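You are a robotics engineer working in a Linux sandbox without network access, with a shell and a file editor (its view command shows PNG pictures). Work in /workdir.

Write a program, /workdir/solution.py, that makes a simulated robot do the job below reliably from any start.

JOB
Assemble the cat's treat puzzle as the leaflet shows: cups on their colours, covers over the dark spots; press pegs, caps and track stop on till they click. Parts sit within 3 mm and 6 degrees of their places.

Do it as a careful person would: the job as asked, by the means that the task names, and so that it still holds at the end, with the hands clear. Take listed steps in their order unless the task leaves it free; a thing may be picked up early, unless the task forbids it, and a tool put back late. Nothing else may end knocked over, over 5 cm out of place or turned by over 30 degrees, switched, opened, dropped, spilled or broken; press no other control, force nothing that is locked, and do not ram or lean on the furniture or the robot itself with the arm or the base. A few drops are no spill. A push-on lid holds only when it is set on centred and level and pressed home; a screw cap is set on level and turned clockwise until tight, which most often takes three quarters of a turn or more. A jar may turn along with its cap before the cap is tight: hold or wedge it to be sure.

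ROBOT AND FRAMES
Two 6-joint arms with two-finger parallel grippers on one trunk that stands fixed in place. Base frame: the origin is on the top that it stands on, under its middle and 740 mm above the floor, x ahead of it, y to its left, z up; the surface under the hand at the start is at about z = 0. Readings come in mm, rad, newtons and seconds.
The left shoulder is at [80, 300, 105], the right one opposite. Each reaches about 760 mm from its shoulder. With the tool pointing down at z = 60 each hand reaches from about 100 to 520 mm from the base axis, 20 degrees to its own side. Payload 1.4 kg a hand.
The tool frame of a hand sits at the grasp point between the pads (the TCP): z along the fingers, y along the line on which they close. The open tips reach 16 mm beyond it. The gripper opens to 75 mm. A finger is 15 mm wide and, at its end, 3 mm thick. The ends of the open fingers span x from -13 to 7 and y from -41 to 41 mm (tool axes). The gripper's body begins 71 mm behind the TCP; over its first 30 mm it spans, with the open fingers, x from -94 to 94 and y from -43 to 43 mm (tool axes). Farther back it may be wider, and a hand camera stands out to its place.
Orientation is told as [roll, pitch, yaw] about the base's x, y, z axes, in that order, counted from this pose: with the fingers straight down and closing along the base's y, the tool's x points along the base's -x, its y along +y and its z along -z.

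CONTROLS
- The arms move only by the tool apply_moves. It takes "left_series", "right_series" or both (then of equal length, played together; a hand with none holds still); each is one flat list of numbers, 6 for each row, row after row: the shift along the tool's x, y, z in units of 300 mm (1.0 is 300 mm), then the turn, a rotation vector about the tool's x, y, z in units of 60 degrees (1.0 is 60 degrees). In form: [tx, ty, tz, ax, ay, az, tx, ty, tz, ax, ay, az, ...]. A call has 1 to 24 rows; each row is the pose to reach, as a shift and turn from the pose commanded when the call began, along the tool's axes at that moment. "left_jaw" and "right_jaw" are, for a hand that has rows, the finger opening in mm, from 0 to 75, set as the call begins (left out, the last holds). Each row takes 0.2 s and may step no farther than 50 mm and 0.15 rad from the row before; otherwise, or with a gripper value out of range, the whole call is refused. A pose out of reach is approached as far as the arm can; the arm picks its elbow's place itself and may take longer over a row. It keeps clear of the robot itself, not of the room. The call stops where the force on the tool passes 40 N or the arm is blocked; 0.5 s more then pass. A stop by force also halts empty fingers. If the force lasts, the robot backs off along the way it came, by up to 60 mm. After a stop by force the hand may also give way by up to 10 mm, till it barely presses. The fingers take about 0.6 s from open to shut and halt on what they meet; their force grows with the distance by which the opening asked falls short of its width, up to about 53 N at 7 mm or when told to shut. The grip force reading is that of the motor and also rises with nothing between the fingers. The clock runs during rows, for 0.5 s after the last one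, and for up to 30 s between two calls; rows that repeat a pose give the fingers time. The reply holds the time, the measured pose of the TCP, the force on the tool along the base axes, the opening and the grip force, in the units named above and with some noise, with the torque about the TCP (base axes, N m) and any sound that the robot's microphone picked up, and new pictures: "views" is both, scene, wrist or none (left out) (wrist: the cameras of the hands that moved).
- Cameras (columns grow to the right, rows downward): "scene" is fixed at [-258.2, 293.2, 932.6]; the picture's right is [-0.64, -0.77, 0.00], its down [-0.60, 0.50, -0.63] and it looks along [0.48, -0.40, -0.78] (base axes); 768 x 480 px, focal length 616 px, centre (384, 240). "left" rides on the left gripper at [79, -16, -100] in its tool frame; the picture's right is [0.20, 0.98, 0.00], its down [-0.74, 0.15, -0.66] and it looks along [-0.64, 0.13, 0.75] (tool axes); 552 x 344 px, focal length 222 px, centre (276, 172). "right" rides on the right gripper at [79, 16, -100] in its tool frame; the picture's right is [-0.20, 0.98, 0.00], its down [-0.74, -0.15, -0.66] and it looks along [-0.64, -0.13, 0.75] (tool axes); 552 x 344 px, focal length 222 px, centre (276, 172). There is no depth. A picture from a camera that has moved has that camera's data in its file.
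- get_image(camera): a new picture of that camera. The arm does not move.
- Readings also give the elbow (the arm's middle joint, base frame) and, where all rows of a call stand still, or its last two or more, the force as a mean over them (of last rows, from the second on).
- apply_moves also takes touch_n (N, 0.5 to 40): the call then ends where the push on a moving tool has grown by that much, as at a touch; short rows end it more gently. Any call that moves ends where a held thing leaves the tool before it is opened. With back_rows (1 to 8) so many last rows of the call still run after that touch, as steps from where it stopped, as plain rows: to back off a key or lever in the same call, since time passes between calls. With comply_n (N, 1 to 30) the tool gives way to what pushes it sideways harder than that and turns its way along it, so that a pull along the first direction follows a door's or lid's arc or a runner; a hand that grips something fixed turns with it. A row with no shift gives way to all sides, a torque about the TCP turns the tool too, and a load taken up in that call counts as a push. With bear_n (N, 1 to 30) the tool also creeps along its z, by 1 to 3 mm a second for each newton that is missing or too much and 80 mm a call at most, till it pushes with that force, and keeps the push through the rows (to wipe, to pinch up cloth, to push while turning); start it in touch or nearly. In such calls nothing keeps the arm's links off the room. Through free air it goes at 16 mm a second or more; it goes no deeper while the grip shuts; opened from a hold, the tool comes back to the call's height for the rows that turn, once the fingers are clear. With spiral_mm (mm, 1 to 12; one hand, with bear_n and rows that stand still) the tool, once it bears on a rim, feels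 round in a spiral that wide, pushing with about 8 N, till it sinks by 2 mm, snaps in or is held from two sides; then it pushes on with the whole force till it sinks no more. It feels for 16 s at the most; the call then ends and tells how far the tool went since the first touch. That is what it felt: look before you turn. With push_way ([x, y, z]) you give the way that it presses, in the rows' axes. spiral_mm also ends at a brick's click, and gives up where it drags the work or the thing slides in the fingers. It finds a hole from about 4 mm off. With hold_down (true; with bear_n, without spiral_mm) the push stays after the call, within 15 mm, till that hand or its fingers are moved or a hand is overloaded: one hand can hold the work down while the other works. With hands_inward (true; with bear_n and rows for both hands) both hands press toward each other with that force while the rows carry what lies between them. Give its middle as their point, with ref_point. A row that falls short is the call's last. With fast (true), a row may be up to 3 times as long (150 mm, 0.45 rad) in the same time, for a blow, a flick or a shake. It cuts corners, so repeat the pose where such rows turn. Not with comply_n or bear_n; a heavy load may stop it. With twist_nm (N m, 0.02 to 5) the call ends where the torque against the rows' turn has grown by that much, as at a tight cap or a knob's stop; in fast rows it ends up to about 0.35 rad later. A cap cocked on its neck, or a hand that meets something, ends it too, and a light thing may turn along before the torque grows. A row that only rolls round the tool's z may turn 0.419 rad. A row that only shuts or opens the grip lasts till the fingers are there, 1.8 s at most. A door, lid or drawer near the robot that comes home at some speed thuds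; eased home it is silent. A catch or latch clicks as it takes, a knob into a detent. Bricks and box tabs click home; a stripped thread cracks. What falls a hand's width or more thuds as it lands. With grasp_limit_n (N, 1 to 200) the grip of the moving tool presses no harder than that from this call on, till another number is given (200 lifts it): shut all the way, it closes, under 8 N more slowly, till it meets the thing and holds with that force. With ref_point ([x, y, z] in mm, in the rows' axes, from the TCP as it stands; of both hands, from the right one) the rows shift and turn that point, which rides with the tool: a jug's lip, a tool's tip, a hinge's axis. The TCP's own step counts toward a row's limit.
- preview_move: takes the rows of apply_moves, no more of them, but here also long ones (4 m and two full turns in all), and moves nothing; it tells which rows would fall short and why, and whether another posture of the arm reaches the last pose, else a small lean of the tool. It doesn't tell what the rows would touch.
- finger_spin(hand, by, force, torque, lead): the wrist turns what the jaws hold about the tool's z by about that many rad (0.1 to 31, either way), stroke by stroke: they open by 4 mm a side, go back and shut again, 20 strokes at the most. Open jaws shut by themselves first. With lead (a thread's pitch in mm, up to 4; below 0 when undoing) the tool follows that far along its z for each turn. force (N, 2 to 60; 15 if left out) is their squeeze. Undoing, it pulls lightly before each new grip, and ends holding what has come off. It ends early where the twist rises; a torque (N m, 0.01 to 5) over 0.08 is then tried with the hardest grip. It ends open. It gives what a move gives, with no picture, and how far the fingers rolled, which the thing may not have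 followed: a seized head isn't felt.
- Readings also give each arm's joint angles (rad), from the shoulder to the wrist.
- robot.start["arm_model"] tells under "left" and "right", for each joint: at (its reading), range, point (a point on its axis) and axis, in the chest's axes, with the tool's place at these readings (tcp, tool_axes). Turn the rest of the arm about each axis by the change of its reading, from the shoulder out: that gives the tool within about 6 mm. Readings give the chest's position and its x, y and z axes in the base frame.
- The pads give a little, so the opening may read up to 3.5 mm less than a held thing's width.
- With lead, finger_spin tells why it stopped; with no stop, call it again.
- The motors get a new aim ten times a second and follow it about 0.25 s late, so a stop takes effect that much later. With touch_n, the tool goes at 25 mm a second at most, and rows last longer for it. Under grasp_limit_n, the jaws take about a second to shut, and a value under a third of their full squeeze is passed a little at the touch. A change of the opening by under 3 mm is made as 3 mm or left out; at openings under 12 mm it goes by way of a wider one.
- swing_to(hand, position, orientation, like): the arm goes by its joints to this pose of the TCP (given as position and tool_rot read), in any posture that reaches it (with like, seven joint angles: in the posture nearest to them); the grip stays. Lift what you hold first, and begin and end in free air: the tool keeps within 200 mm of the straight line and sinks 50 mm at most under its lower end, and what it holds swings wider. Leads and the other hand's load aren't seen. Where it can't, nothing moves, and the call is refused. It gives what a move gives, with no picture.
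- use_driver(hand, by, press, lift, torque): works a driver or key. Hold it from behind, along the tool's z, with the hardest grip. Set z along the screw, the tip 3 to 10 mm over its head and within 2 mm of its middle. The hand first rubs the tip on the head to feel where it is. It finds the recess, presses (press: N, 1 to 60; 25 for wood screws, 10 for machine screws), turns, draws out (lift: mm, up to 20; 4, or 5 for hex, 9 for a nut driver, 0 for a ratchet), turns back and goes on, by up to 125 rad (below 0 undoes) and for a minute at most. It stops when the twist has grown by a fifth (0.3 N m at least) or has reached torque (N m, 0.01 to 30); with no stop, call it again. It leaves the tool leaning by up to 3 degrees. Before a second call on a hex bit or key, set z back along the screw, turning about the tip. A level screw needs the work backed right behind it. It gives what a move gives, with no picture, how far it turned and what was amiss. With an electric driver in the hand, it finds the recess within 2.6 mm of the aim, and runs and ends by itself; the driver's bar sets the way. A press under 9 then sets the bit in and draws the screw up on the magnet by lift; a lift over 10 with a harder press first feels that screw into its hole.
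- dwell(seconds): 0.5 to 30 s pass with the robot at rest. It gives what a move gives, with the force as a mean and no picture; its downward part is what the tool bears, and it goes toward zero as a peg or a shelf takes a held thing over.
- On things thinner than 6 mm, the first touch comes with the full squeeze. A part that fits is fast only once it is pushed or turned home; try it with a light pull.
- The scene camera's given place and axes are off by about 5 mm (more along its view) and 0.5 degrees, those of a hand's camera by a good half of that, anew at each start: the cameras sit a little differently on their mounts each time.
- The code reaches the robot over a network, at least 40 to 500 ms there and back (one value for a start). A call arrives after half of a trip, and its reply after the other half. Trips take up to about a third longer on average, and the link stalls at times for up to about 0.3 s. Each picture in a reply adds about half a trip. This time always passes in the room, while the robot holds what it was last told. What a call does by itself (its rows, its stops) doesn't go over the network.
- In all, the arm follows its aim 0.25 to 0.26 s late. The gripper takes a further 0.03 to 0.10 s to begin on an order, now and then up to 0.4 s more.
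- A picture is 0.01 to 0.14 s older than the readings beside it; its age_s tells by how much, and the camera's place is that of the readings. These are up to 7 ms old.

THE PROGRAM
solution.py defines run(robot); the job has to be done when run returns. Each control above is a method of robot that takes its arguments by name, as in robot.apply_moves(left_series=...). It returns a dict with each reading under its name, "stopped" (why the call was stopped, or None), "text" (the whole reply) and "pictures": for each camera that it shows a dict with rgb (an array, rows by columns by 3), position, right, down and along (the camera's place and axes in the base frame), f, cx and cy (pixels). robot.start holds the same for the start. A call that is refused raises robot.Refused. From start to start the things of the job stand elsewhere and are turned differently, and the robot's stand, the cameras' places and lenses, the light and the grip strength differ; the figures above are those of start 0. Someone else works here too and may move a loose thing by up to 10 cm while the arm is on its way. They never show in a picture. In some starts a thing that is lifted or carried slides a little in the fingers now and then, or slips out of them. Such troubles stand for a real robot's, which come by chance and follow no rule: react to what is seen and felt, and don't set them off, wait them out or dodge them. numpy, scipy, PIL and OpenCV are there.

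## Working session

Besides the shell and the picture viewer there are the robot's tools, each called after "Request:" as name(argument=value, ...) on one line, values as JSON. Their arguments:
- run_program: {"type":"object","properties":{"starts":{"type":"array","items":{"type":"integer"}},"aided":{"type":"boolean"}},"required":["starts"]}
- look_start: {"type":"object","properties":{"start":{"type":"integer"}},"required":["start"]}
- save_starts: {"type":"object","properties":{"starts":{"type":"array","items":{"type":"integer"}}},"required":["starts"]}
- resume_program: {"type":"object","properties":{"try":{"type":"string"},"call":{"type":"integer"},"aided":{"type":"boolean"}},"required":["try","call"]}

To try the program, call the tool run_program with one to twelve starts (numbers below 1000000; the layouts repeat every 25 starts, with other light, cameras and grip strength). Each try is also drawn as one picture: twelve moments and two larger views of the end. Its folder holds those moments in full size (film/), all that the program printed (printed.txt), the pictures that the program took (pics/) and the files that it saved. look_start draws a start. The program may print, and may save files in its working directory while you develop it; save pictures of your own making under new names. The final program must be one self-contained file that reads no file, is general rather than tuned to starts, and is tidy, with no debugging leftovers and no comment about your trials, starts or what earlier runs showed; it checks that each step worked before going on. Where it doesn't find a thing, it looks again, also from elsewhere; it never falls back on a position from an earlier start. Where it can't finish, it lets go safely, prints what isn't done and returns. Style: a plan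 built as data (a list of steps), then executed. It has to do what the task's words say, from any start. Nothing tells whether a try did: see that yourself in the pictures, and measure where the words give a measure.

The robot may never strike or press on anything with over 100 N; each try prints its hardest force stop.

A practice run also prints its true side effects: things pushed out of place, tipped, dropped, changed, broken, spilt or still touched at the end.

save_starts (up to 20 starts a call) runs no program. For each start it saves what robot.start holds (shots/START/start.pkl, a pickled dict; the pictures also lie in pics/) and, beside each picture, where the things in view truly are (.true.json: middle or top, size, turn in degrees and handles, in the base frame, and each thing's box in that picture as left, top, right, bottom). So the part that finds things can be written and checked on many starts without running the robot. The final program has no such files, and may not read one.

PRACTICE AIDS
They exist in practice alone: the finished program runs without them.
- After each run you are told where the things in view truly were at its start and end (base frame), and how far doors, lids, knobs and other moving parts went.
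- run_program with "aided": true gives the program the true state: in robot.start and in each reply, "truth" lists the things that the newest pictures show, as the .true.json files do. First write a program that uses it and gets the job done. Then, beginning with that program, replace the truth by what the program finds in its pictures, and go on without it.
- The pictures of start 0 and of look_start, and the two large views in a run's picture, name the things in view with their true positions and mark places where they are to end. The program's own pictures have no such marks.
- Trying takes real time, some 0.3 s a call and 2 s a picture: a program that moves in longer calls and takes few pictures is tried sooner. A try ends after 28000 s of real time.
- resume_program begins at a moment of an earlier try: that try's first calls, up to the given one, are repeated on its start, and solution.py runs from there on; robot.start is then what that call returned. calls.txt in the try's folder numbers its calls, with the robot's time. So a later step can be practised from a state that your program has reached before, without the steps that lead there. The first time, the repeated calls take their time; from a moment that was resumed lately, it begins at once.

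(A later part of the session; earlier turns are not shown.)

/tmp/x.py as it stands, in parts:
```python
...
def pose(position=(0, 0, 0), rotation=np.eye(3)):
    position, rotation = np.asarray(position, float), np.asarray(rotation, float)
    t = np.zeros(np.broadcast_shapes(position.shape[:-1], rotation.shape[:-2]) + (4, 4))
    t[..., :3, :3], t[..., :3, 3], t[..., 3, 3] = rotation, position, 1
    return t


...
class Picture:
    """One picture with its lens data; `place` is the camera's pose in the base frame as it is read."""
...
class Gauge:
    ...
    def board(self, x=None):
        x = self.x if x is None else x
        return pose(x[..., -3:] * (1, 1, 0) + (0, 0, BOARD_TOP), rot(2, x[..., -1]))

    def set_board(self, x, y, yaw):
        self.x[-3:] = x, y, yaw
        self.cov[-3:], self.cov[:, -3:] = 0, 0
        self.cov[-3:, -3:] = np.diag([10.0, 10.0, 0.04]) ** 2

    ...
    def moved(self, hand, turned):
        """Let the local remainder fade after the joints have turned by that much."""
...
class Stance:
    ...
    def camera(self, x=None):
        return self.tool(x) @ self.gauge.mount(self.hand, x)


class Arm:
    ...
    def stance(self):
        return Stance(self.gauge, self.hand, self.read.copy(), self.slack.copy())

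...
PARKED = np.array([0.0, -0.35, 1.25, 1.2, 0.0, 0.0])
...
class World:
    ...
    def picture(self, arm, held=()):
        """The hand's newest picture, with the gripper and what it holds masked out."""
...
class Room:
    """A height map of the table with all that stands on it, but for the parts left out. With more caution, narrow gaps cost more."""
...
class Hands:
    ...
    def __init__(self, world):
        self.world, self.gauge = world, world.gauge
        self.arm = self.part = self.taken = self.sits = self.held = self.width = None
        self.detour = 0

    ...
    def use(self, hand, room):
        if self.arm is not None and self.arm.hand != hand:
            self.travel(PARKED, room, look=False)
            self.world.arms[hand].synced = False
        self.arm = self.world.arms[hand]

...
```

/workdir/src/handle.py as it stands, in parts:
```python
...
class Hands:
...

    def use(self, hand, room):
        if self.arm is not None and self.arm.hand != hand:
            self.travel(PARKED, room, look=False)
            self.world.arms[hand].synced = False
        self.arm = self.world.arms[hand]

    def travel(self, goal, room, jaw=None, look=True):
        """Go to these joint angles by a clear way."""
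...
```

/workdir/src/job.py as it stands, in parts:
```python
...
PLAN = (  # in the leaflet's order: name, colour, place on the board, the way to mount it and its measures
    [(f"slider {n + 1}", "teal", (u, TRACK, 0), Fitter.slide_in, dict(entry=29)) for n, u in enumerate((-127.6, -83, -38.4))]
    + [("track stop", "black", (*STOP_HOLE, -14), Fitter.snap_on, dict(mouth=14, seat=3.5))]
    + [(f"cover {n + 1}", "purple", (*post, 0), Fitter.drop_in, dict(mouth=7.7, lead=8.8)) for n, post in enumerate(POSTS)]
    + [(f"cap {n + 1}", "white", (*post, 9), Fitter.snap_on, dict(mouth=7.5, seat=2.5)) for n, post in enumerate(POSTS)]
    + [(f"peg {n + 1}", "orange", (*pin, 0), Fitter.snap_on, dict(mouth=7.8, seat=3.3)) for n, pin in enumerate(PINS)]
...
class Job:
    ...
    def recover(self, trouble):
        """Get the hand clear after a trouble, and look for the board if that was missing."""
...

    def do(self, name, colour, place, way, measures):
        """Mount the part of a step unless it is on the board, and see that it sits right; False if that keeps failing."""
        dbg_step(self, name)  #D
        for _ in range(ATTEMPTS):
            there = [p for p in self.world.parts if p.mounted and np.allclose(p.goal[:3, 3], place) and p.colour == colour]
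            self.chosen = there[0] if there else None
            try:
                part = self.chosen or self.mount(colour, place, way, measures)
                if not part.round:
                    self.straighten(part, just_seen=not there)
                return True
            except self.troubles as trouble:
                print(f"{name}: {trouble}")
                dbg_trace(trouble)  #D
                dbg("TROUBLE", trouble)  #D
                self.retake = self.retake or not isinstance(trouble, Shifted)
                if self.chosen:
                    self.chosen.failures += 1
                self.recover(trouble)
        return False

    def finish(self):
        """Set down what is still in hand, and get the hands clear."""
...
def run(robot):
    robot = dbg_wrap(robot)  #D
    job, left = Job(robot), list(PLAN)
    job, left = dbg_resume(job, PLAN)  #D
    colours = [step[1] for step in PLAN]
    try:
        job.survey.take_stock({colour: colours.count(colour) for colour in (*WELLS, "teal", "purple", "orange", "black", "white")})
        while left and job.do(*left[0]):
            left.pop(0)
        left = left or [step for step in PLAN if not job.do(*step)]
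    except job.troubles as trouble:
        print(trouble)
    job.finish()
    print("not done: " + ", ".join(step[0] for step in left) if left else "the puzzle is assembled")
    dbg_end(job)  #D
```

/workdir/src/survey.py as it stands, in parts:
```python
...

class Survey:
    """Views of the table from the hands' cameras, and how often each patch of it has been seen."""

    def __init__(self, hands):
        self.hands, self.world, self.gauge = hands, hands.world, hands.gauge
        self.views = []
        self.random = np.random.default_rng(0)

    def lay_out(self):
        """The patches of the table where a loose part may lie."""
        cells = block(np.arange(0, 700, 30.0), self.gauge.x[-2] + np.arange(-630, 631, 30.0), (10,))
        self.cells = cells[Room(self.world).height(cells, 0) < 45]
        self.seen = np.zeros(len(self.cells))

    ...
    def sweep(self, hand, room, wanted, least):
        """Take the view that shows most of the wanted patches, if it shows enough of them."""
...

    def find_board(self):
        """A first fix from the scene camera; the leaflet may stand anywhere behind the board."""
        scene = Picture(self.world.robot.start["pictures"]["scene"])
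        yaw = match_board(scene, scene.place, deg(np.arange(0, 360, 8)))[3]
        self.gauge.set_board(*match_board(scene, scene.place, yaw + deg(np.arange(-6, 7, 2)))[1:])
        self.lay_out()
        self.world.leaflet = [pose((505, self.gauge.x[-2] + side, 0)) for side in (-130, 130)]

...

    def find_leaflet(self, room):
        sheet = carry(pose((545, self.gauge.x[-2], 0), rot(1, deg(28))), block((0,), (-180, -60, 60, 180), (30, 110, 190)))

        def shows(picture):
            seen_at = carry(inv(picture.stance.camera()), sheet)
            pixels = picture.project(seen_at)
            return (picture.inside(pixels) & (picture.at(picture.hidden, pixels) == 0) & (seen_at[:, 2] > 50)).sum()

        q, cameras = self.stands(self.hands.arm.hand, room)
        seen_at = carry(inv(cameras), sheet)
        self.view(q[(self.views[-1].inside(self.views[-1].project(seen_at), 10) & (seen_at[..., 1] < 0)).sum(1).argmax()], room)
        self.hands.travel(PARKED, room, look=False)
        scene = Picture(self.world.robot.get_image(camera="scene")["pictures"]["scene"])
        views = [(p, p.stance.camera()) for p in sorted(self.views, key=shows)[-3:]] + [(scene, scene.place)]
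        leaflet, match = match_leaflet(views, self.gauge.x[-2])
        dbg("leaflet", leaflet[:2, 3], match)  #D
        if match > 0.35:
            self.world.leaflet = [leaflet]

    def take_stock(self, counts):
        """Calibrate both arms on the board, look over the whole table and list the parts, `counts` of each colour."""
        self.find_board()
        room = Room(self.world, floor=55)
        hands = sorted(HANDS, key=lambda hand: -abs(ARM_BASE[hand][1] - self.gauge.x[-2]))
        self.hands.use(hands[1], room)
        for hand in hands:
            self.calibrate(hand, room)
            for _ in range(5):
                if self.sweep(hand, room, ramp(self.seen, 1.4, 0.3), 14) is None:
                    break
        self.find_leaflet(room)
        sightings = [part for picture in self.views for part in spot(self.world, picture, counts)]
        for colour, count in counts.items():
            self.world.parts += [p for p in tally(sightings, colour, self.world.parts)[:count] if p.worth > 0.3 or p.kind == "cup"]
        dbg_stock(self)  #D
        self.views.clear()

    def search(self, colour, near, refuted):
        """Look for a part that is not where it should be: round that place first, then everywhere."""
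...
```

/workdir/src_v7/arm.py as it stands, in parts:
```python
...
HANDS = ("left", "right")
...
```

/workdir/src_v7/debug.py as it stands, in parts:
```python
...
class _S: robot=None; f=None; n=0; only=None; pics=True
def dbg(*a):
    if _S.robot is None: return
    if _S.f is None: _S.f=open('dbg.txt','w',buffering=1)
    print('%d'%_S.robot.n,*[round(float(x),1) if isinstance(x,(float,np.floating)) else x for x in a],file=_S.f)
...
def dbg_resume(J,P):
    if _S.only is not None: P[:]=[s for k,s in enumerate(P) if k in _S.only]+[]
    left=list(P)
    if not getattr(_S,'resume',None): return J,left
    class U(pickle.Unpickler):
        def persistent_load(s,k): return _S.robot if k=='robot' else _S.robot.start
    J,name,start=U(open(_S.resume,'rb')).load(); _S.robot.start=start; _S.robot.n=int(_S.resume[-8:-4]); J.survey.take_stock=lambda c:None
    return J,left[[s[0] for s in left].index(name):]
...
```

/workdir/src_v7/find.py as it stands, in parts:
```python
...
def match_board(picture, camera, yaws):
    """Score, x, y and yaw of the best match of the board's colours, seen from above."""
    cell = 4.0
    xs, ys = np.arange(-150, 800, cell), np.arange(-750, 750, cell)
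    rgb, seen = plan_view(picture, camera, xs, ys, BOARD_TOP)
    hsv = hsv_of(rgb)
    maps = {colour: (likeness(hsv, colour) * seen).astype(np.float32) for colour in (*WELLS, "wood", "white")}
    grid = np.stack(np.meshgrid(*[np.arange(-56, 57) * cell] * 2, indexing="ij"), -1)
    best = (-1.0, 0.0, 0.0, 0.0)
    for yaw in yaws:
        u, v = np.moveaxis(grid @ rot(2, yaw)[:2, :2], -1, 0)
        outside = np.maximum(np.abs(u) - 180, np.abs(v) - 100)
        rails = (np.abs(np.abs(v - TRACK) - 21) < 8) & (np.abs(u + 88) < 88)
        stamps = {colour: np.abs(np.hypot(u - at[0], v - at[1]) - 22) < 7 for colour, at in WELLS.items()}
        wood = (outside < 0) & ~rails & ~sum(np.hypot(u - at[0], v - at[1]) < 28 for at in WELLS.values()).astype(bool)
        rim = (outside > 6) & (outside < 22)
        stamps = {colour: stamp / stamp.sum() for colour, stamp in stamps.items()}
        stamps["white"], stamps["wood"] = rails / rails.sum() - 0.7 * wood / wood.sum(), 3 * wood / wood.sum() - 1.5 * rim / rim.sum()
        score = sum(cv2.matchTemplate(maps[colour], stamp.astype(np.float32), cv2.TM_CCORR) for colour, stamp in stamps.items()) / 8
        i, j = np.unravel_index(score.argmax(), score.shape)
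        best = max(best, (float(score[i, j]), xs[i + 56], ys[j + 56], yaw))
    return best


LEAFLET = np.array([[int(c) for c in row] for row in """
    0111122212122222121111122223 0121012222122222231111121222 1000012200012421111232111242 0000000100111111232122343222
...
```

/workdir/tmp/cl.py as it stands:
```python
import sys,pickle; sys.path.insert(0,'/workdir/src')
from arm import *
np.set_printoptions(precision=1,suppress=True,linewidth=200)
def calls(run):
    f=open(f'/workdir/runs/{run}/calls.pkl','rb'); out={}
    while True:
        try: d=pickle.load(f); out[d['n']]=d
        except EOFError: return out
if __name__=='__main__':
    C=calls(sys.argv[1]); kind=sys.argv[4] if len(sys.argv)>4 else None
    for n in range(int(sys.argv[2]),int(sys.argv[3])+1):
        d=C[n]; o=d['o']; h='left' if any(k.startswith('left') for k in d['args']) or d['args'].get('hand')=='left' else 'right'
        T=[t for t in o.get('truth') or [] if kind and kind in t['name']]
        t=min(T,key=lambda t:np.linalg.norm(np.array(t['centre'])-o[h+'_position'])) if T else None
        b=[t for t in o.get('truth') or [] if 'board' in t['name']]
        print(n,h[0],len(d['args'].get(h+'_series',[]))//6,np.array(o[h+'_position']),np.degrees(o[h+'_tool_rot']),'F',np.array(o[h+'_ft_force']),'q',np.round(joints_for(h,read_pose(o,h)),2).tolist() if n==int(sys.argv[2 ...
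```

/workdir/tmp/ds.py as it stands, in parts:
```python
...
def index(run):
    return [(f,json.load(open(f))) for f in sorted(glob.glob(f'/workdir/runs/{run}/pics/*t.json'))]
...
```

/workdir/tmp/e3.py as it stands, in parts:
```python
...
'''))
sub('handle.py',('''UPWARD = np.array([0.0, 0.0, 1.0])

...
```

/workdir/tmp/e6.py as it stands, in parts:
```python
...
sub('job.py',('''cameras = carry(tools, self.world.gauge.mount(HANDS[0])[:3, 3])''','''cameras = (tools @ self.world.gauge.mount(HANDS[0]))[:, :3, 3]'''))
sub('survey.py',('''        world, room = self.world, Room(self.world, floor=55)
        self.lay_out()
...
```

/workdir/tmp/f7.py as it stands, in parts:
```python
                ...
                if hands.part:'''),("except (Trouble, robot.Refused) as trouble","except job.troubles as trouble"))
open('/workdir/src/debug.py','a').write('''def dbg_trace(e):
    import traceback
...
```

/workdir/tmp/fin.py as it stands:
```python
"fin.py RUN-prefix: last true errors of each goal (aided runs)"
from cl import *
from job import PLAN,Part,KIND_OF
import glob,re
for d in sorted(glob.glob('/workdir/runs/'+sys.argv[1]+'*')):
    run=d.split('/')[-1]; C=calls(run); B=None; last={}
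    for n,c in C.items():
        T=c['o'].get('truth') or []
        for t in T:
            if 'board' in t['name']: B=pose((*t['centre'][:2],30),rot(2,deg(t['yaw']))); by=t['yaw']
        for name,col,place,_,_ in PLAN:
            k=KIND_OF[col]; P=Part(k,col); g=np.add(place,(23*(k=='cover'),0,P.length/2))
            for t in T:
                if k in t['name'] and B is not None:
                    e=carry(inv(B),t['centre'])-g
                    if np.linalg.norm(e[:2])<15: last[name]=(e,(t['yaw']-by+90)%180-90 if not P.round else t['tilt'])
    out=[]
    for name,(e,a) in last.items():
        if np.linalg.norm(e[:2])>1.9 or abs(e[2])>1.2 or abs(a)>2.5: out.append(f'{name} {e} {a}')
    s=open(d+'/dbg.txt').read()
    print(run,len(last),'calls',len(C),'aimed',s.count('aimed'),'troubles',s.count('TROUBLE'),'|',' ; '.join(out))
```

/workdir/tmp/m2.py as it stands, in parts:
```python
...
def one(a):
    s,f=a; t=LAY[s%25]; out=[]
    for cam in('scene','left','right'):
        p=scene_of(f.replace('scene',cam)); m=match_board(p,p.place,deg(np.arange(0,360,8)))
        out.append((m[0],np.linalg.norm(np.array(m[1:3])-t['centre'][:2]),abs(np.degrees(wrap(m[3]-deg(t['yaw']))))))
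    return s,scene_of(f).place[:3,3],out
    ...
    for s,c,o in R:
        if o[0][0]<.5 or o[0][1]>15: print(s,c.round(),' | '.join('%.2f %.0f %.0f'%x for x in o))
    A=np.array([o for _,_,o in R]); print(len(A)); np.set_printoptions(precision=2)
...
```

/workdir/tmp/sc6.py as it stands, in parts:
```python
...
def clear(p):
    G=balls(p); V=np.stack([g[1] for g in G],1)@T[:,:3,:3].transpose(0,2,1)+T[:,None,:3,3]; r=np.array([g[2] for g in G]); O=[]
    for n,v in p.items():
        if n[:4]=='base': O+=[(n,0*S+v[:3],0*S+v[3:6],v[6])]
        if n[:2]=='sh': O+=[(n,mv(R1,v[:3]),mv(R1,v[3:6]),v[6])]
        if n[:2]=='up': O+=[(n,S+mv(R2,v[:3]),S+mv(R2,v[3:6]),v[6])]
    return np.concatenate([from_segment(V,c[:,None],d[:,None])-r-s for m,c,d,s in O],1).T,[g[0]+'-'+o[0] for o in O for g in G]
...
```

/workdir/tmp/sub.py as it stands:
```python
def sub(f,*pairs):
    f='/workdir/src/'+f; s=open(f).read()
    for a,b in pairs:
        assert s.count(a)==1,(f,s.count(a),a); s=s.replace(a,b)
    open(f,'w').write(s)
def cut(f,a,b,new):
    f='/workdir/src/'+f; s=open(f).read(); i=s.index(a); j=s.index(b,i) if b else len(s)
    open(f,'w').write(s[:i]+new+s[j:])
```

```bash
cd /workdir/tmp; cat > e8.py <<'E'
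from sub import *
sub('find.py',('np.arange(-150, 800, cell)','np.arange(-150, 710, cell)'),
('''LEAFLET = np.array(''','''def locate_board(picture, camera):
    """The same for any yaw."""
    return match_board(picture, camera, match_board(picture, camera, deg(np.arange(0, 360, 8)))[3] + deg(np.arange(-6, 7, 2)))


LEAFLET = np.array('''))
cut('survey.py','    def find_board(self):','    def find_leaflet','''    def find_board(self, sure):
        """A first fix from the pictures at the start; while no match is that sure, the hands look round for the board."""
        self.gauge.set_board(300, 0, 0)
        self.world.leaflet = [pose((505, side, 0)) for side in (-400, 0, 400)]
        self.lay_out()
        room, wanted = Room(self.world, floor=55), (np.abs(self.cells - (300, 0, 0))[:, :2] < (190, 470)).all(1)
        best = max(locate_board(picture, picture.place) for picture in map(Picture, self.world.robot.start["pictures"].values()))
        for hand in np.repeat(HANDS, 3):
            if best[0] < sure and (picture := self.sweep(str(hand), room, wanted * 0.3 ** self.seen, 5)):
                best, sure = max(best, locate_board(picture, picture.stance.camera())), max(sure, 0.5)
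        dbg("board found", "%.2f" % best[0], best[1:], len(self.views))  #D
        self.gauge.set_board(*best[1:])
        self.world.leaflet = [pose((505, self.gauge.x[-2] + side, 0)) for side in (-130, 130)]
        self.lay_out()

    def find_board_again(self):
        """Get the arm out of the way, and see in the scene camera whether the board has been moved."""
        self.hands.travel(PARKED, Room(self.world, floor=70), look=False)
        scene = Picture(self.world.robot.get_image(camera="scene")["pictures"]["scene"])
        score, *place = match_board(scene, scene.place, self.gauge.x[-1] + deg(np.arange(-45, 46, 3)))
        dbg("board again", score, place)  #D
        if score > SURE and np.linalg.norm((place - self.gauge.x[-3:]) * (1, 1, 180)) > 25:
            self.gauge.set_board(*place)

''')
sub('survey.py',('''

class Survey:''','''SURE = 0.38  # a match of the board's colours above this is no chance likeness


class Survey:'''),
('''    def take_stock(self, counts):''','''    def take_stock(self, counts, sure):'''),
('''        self.find_board()
''','''        self.views.clear()
        self.find_board(sure)
'''),
('''        self.hands.use(hands[1], room)
''',''))
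sub('handle.py',('''        if self.arm is not None and self.arm.hand != hand:
''','''        self.arm = self.arm or self.world.arms[HANDS[1 - HANDS.index(hand)]]
        if self.arm.hand != hand:
'''),
('''    def use(self, hand, room):
''','''    def use(self, hand, room):
        """Go on with this hand, and park the other."""
'''))
sub('job.py',('''    def do(self, name''','''    def prepare(self):
        """Find the board and all the parts; False if that keeps failing."""
        colours = [step[1] for step in PLAN]
        for sure in (SURE, 0.6, 1, 1):
            try:
                self.survey.take_stock({colour: colours.count(colour) for colour in (*WELLS, "teal", "purple", "orange", "black", "white")}, sure)
                return True
            except self.troubles as trouble:
                print(f"looking round: {trouble}")
                dbg("TROUBLE", trouble)  #D
                self.recover(trouble)
        return False

    def do(self, name'''))
cut('job.py','''    colours = [step[1] for step in PLAN]
    try:''','''    job.finish()''','''    if job.prepare():
        while left and job.do(*left[0]):
            left.pop(0)
        left = left or [step for step in PLAN if not job.do(*step)]
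''')
sub('debug.py',('J.survey.take_stock=lambda c:None','J.survey.take_stock=lambda c,s:None'))
E
python e8.py; grep -n "SURE = " -B2 -A4 ../src/survey.py; sed -i 's/m=match_board(p,p.place,deg(np.arange(0,360,8)))/m=locate_board(p,p.place)/' m2.py; sed -i 's/if o\[0\]\[0\]<.5 or o\[0\]\[1\]>15:/if max(o)[0]<.4 or max(o)[1]>28 or max(o)[2]>7:/' m2.py; python m2.py | tail -n +2
```

```text
3-# ---------------------------------------------------------------- looking round
4-LANDMARKS = np.array([(*place, 0) for place in [*WELLS.values(), *POSTS, STOP_HOLE, PINS[0], (-170, TRACK), (-83, TRACK), (145, -70)]])
5:SURE = 0.38  # a match of the board's colours above this is no chance likeness
6-
7-
8-class Survey:
9-    """Views of the table from the hands' cameras, and how often each patch of it has been seen."""
4 [-254. 1112. 1239.] 0.38 19 2 | 0.14 674 146 | 0.23 4 2
14 [  66.  707. 1022.] 0.35 9 2 | 0.29 4 0 | 0.15 211 114
25 [-469. -944. 1132.] 0.38 36 8 | 0.22 726 138 | 0.24 138 62
26 [ -571. -1253.  1116.] 0.33 18 0 | 0.17 271 120 | 0.19 454 82
53 [-368. 1329.  544.] 0.40 17 1 | 0.35 1 1 | 0.14 272 115
109 [ -503. -1252.  1265.] 0.34 3 0 | 0.17 449 52 | 0.20 241 90
126 [-171.  696.  832.] 0.34 23 8 | 0.17 267 120 | 0.18 458 84
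128 [ -22. -686.  376.] 0.19 332 155 | 0.36 1 1 | 0.14 272 115
80
0 79 true [0.33 0.41 0.52 0.66] false [0.19]
1 18 true [0.28 0.28 0.37 0.41] false [0.27 0.28 0.3  0.31 0.31]
2 25 true [0.21 0.25 0.31 0.56] false [0.23 0.24 0.25 0.25 0.26]
```

```bash
cd /workdir/tmp; cat > e9.py <<'E'
from sub import *
cut('handle.py','''        self.arm = self.arm or self.world''','''            self.travel(PARKED''','''        other = self.world.arms[HANDS[1 - HANDS.index(hand)]]
        if self.arm is other or np.abs(other.q - PARKED).max() > 0.2:
            self.arm = other
''')
sub('handle.py',('''        self.arm = self.part = self.taken = self.sits = self.held = self.width = None
        self.detour = 0''','''        self.arm, self.detour = world.arms[HANDS[0]], 0
        self.part = self.taken = self.sits = self.held = self.width = None'''))
E
python e9.py; cd ..; python build.py /tmp/x.py; cat > solution.py <<'E'
import sys,os; sys.path.insert(0,'/workdir/src')
import debug, job, survey
debug._S.only=[]
start=int(os.getcwd().split('start')[-1])
if start in (146,147):
    first=[0]; real=survey.locate_board
    def fake(p,c):
        first[0]+=1
        return ((0.5 if start==147 else 0.2),450.,-330.,1.0) if first[0]<=3 else real(p,c)
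    survey.locate_board=fake
run=job.run
E
```

```text
unused: ['run'] lines 2465 longest 173
```

Request:
run_program(starts=[128,126,146,147], aided=true)

```text
start 128: the program ran to its end; ended at 183 s after 43 calls; force stops 0; side effects: none; picture: runs/038_start128/film.png
truly, at the start (base frame, mm): puzzle board middle [311.0, 198.0, 23.0], turned -91.0 degrees; red treat cup middle [635.0, 428.0, 22.0], turned 63.0 degrees; yellow treat cup middle [435.0, 611.0, 22.0], turned 20.0 degrees; green treat cup middle [300.0, 501.0, 22.0], turned -60.0 degrees; blue treat cup middle [457.0, 273.0, 22.0], turned -173.0 degrees; teal slider middle [483.0, 99.0, 16.0], turned 134.0 degrees; teal slider middle [411.0, -163.0, 16.0], turned -179.0 degrees; teal slider middle [279.0, -104.0, 16.0], turned -10.0 degrees; swivel cover middle [368.0, 720.0, 13.0], turned 89.0 degrees; swivel cover middle [146.0, 458.0, 13.0], turned -121.0 degrees; track stop middle [231.0, -270.0, 10.0], turned -68.0 degrees; pivot cap middle [352.0, 438.0, 9.0], turned -104.0 degrees; pivot cap middle [269.0, 561.0, 9.0], turned 64.0 degrees; orange peg middle [539.0, -141.0, 8.0], turned 24.0 degrees; orange peg middle [539.0, -236.0, 8.0], turned -156.0 degrees; orange peg middle [451.0, -73.0, 8.0], turned -133.0 degrees
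truly, at the end (base frame, mm): puzzle board middle [311.0, 198.0, 23.0], turned -91.0 degrees; red treat cup middle [635.0, 428.0, 22.0], turned 63.0 degrees; yellow treat cup middle [435.0, 611.0, 22.0], turned 20.0 degrees; green treat cup middle [300.0, 501.0, 22.0], turned -60.0 degrees; blue treat cup middle [457.0, 273.0, 22.0], turned -173.0 degrees; teal slider middle [483.0, 99.0, 16.0], turned 134.0 degrees; teal slider middle [411.0, -163.0, 16.0], turned -179.0 degrees; teal slider middle [279.0, -104.0, 16.0], turned -10.0 degrees; swivel cover middle [368.0, 720.0, 13.0], turned 89.0 degrees; track stop middle [231.0, -270.0, 10.0], turned -68.0 degrees; pivot cap middle [269.0, 561.0, 9.0], turned 64.0 degrees; orange peg middle [539.0, -141.0, 8.0], turned 24.0 degrees; orange peg middle [539.0, -236.0, 8.0], turned -156.0 degrees; orange peg middle [451.0, -73.0, 8.0], turned -133.0 degrees; orange peg middle [316.0, -268.0, 8.0], turned 173.0 degrees; orange peg middle [298.0, -28.0, 8.0], turned -105.0 degrees
the puzzle is assembled

start 126: the program ran to its end; ended at 195 s after 48 calls; force stops 0; side effects: none; picture: runs/038_start126/film.png
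truly, at the start (base frame, mm): puzzle board middle [325.0, 0.0, 23.0], turned -90.0 degrees; red treat cup middle [306.0, 478.0, 22.0], turned -130.0 degrees; yellow treat cup middle [496.0, 470.0, 22.0], turned -162.0 degrees; green treat cup middle [246.0, 364.0, 22.0], turned 15.0 degrees; blue treat cup middle [74.0, 108.0, 22.0], turned 90.0 degrees; teal slider middle [160.0, 114.0, 16.0], turned 89.0 degrees; teal slider middle [344.0, -317.0, 16.0], turned -108.0 degrees; teal slider middle [437.0, -446.0, 16.0], turned 18.0 degrees; swivel cover middle [557.0, 205.0, 13.0], turned 88.0 degrees; swivel cover middle [217.0, 251.0, 13.0], turned 151.0 degrees; track stop middle [447.0, -231.0, 10.0], turned -58.0 degrees; pivot cap middle [399.0, 435.0, 9.0], turned -130.0 degrees; pivot cap middle [609.0, 297.0, 9.0], turned 67.0 degrees; orange peg middle [188.0, -27.0, 8.0], turned -168.0 degrees; orange peg middle [206.0, -276.0, 8.0], turned -75.0 degrees; orange peg middle [466.0, -343.0, 8.0], turned 9.0 degrees
truly, at the end (base frame, mm): puzzle board middle [325.0, 0.0, 23.0], turned -90.0 degrees; red treat cup middle [306.0, 478.0, 22.0], turned -130.0 degrees; yellow treat cup middle [496.0, 470.0, 22.0], turned -162.0 degrees; green treat cup middle [246.0, 364.0, 22.0], turned 15.0 degrees; blue treat cup middle [74.0, 108.0, 22.0], turned 90.0 degrees; teal slider middle [160.0, 114.0, 16.0], turned 89.0 degrees; teal slider middle [344.0, -317.0, 16.0], turned -108.0 degrees; teal slider middle [437.0, -446.0, 16.0], turned 18.0 degrees; swivel cover middle [557.0, 205.0, 13.0], turned 88.0 degrees; swivel cover middle [217.0, 251.0, 13.0], turned 151.0 degrees; track stop middle [447.0, -231.0, 10.0], turned -58.0 degrees; pivot cap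 middle [399.0, 435.0, 9.0], turned -130.0 degrees; pivot cap middle [609.0, 297.0, 9.0], turned 67.0 degrees; orange peg middle [188.0, -27.0, 8.0], turned -168.0 degrees; orange peg middle [206.0, -276.0, 8.0], turned -75.0 degrees; orange peg middle [287.0, -261.0, 8.0], turned -18.0 degrees
the puzzle is assembled

start 146: the program ran to its end; ended at 156 s after 42 calls; force stops 0; side effects: none; picture: runs/038_start146/film.png
truly, at the start (base frame, mm): puzzle board middle [322.0, 307.0, 23.0], turned -90.0 degrees; red treat cup middle [80.0, 700.0, 22.0], turned -46.0 degrees; yellow treat cup middle [269.0, 563.0, 22.0], turned -78.0 degrees; green treat cup middle [452.0, 694.0, 22.0], turned -134.0 degrees; blue treat cup middle [68.0, 535.0, 22.0], turned 131.0 degrees; teal slider middle [128.0, -92.0, 16.0], turned 59.0 degrees; teal slider middle [220.0, -5.0, 16.0], turned -88.0 degrees; teal slider middle [330.0, 63.0, 16.0], turned 103.0 degrees; swivel cover middle [580.0, 552.0, 13.0], turned 49.0 degrees; swivel cover middle [175.0, 549.0, 13.0], turned -135.0 degrees; track stop middle [491.0, 330.0, 10.0], turned -164.0 degrees; pivot cap middle [140.0, 374.0, 9.0], turned -92.0 degrees; pivot cap middle [497.0, 432.0, 9.0], turned -8.0 degrees; orange peg middle [269.0, -112.0, 8.0], turned 121.0 degrees; orange peg middle [478.0, 238.0, 8.0], turned -91.0 degrees; orange peg middle [177.0, 266.0, 8.0], turned -62.0 degrees
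truly, at the end (base frame, mm): puzzle board middle [322.0, 307.0, 23.0], turned -90.0 degrees; red treat cup middle [80.0, 700.0, 22.0], turned -46.0 degrees; yellow treat cup middle [269.0, 563.0, 22.0], turned -78.0 degrees; green treat cup middle [452.0, 694.0, 22.0], turned -134.0 degrees; blue treat cup middle [68.0, 535.0, 22.0], turned 131.0 degrees; teal slider middle [128.0, -92.0, 16.0], turned 59.0 degrees; teal slider middle [220.0, -5.0, 16.0], turned -88.0 degrees; teal slider middle [330.0, 63.0, 16.0], turned 103.0 degrees; swivel cover middle [580.0, 552.0, 13.0], turned 49.0 degrees; swivel cover middle [175.0, 549.0, 13.0], turned -135.0 degrees; track stop middle [491.0, 330.0, 10.0], turned -164.0 degrees; pivot cap middle [140.0, 374.0, 9.0], turned -92.0 degrees; pivot cap middle [497.0, 432.0, 9.0], turned -8.0 degrees; orange peg middle [269.0, -112.0, 8.0], turned 121.0 degrees; orange peg middle [478.0, 238.0, 8.0], turned -91.0 degrees; orange peg middle [177.0, 266.0, 8.0], turned -62.0 degrees
the puzzle is assembled

start 147: the program ran to its end; ended at 239 s after 62 calls; force stops 0; side effects: none; picture: runs/038_start147/film.png
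truly, at the start (base frame, mm): puzzle board middle [350.0, 44.0, 23.0], turned 103.0 degrees; red treat cup middle [484.0, 418.0, 22.0], turned -10.0 degrees; yellow treat cup middle [271.0, 375.0, 22.0], turned -67.0 degrees; green treat cup middle [404.0, 460.0, 22.0], turned 92.0 degrees; blue treat cup middle [166.0, 29.0, 22.0], turned 71.0 degrees; teal slider middle [366.0, -224.0, 16.0], turned -153.0 degrees; teal slider middle [146.0, -203.0, 16.0], turned -139.0 degrees; teal slider middle [275.0, -301.0, 16.0], turned -150.0 degrees; swivel cover middle [291.0, 472.0, 13.0], turned -5.0 degrees; swivel cover middle [191.0, 469.0, 13.0], turned -79.0 degrees; track stop middle [451.0, -247.0, 10.0], turned 103.0 degrees; pivot cap middle [222.0, 288.0, 9.0], turned 40.0 degrees; pivot cap middle [270.0, 606.0, 9.0], turned 146.0 degrees; orange peg middle [514.0, -270.0, 8.0], turned -169.0 degrees; orange peg middle [88.0, -39.0, 8.0], turned -107.0 degrees; orange peg middle [482.0, -348.0, 8.0], turned -43.0 degrees
truly, at the end (base frame, mm): puzzle board middle [350.0, 44.0, 23.0], turned 103.0 degrees; red treat cup middle [484.0, 418.0, 22.0], turned -10.0 degrees; yellow treat cup middle [271.0, 375.0, 22.0], turned -67.0 degrees; green treat cup middle [404.0, 460.0, 22.0], turned 92.0 degrees; teal slider middle [366.0, -224.0, 16.0], turned -153.0 degrees; teal slider middle [146.0, -203.0, 16.0], turned -139.0 degrees; teal slider middle [275.0, -301.0, 16.0], turned -150.0 degrees; swivel cover middle [291.0, 472.0, 13.0], turned -5.0 degrees; swivel cover middle [191.0, 469.0, 13.0], turned -79.0 degrees; track stop middle [451.0, -247.0, 10.0], turned 103.0 degrees; pivot cap middle [222.0, 288.0, 9.0], turned 40.0 degrees; pivot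 cap middle [270.0, 606.0, 9.0], turned 146.0 degrees; orange peg middle [514.0, -270.0, 8.0], turned -169.0 degrees; orange peg middle [88.0, -39.0, 8.0], turned -107.0 degrees; orange peg middle [482.0, -348.0, 8.0], turned -43.0 degrees; orange peg middle [300.0, -221.0, 8.0], turned -55.0 degrees
looking round: the board was not seen well enough
the puzzle is assembled
```

```bash
cd /workdir/tmp; for s in 128 126 146 147; do echo == $s; grep -v " cal " ../runs/038_start$s/dbg.txt | sed 's/np.float64//g' | cut -c1-420; grep " cal " ../runs/038_start$s/dbg.txt | awk '{printf "%s%d/%d ", substr($2,1,1),$4,$5}'; echo; done; python fin.py 037; for s in 124 125 126 127 145; do grep -c TROUBLE ../runs/037_start$s/dbg.txt; done
```

```text
== 128
5 board found 0.71 ((314.0), (202.0), (4.6774823953448035)) 2
42 leaflet [559.  117.2] 0.8
42 stock  24 views clock 161 cpu 35
43 END clock 183 cpu 35
r694/787 r541/700 r635/775 r331/470 r364/458 r479/689 l648/731 l507/596 l710/730 l627/744 l499/539 l377/472 
== 126
11 board found 0.53 ((322.0), (-14.0), (4.712388980384691)) 5
47 leaflet [ 546.  -126.1] 0.5
47 stock  27 views clock 171 cpu 43
48 END clock 195 cpu 43
l705/850 l857/962 l696/879 l551/657 l701/840 l229/326 r508/668 r814/876 r421/542 r617/750 r433/504 r763/847 
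== 146
5 board found 0.54 ((326.0), (298.0), (4.747295565424577)) 2
41 leaflet [563.  285.4] 0.8
41 stock  25 views clock 141 cpu 26
42 END clock 156 cpu 26
r522/655 r389/574 r398/500 r329/451 r443/581 r381/562 l636/823 l744/856 l551/709 l480/618 l469/613 l521/646 
== 147
0 board found 0.50 (450.0, -330.0, 1.0) 0
15 TROUBLE the board was not seen well enough
19 board found 0.61 ((362.0), (54.0), (1.8500490071139895)) 1
61 leaflet [554.  -11.6] 0.6
61 stock  24 views clock 218 cpu 41
62 END clock 239 cpu 41
l52/293 l103/453 l65/312 l96/497 l35/387 l89/471 l86/288 l77/446 l62/312 l107/440 l51/540 l89/449 r654/807 r641/702 r522/715 r474/607 r638/671 r527/655 l580/763 l653/770 l526/691 l460/608 l595/691 l381/553 
037_start124 15 calls 562 aimed 17 troubles 0 | 
037_start125 15 calls 634 aimed 18 troubles 0 | 
037_start126 16 calls 594 aimed 18 troubles 1 | 
037_start127 15 calls 633 aimed 20 troubles 0 | peg 2 [0.7 0.8 1.5] 4 ; peg 3 [-0.3  1.1  1.5] 4
037_start128 0 calls 27 aimed 0 troubles 0 | 
037_start145 15 calls 629 aimed 17 troubles 0 | 
0
0
1
0
0
```

```bash
cd /workdir; ls; wc -l src/*.py; cat dev_stub.py; cat solution.py
```

```text
build.py
dev_stub.py
drop_stub.py
exp
pics
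resume_stub.py
runs
shots
solution.py
solution_v5.py
src
src_v1
src_v2
src_v3
src_v4
src_v5
src_v6
src_v7
start0
tmp
   356 src/arm.py
    97 src/debug.py
    71 src/find.py
   218 src/fitting.py
   207 src/handle.py
   303 src/job.py
   118 src/kin.py
    64 src/models.py
   201 src/plan.py
   169 src/room.py
   253 src/see.py
   182 src/spot.py
   165 src/survey.py
   185 src/world.py
  2589 total
import sys; sys.path.insert(0,'/workdir/src')
import debug, job
run=job.run
import sys,os; sys.path.insert(0,'/workdir/src')
import debug, job, survey
debug._S.only=[]
start=int(os.getcwd().split('start')[-1])
if start in (146,147):
    first=[0]; real=survey.locate_board
    def fake(p,c):
        first[0]+=1
        return ((0.5 if start==147 else 0.2),450.,-330.,1.0) if first[0]<=3 else real(p,c)
    survey.locate_board=fake
run=job.run
```

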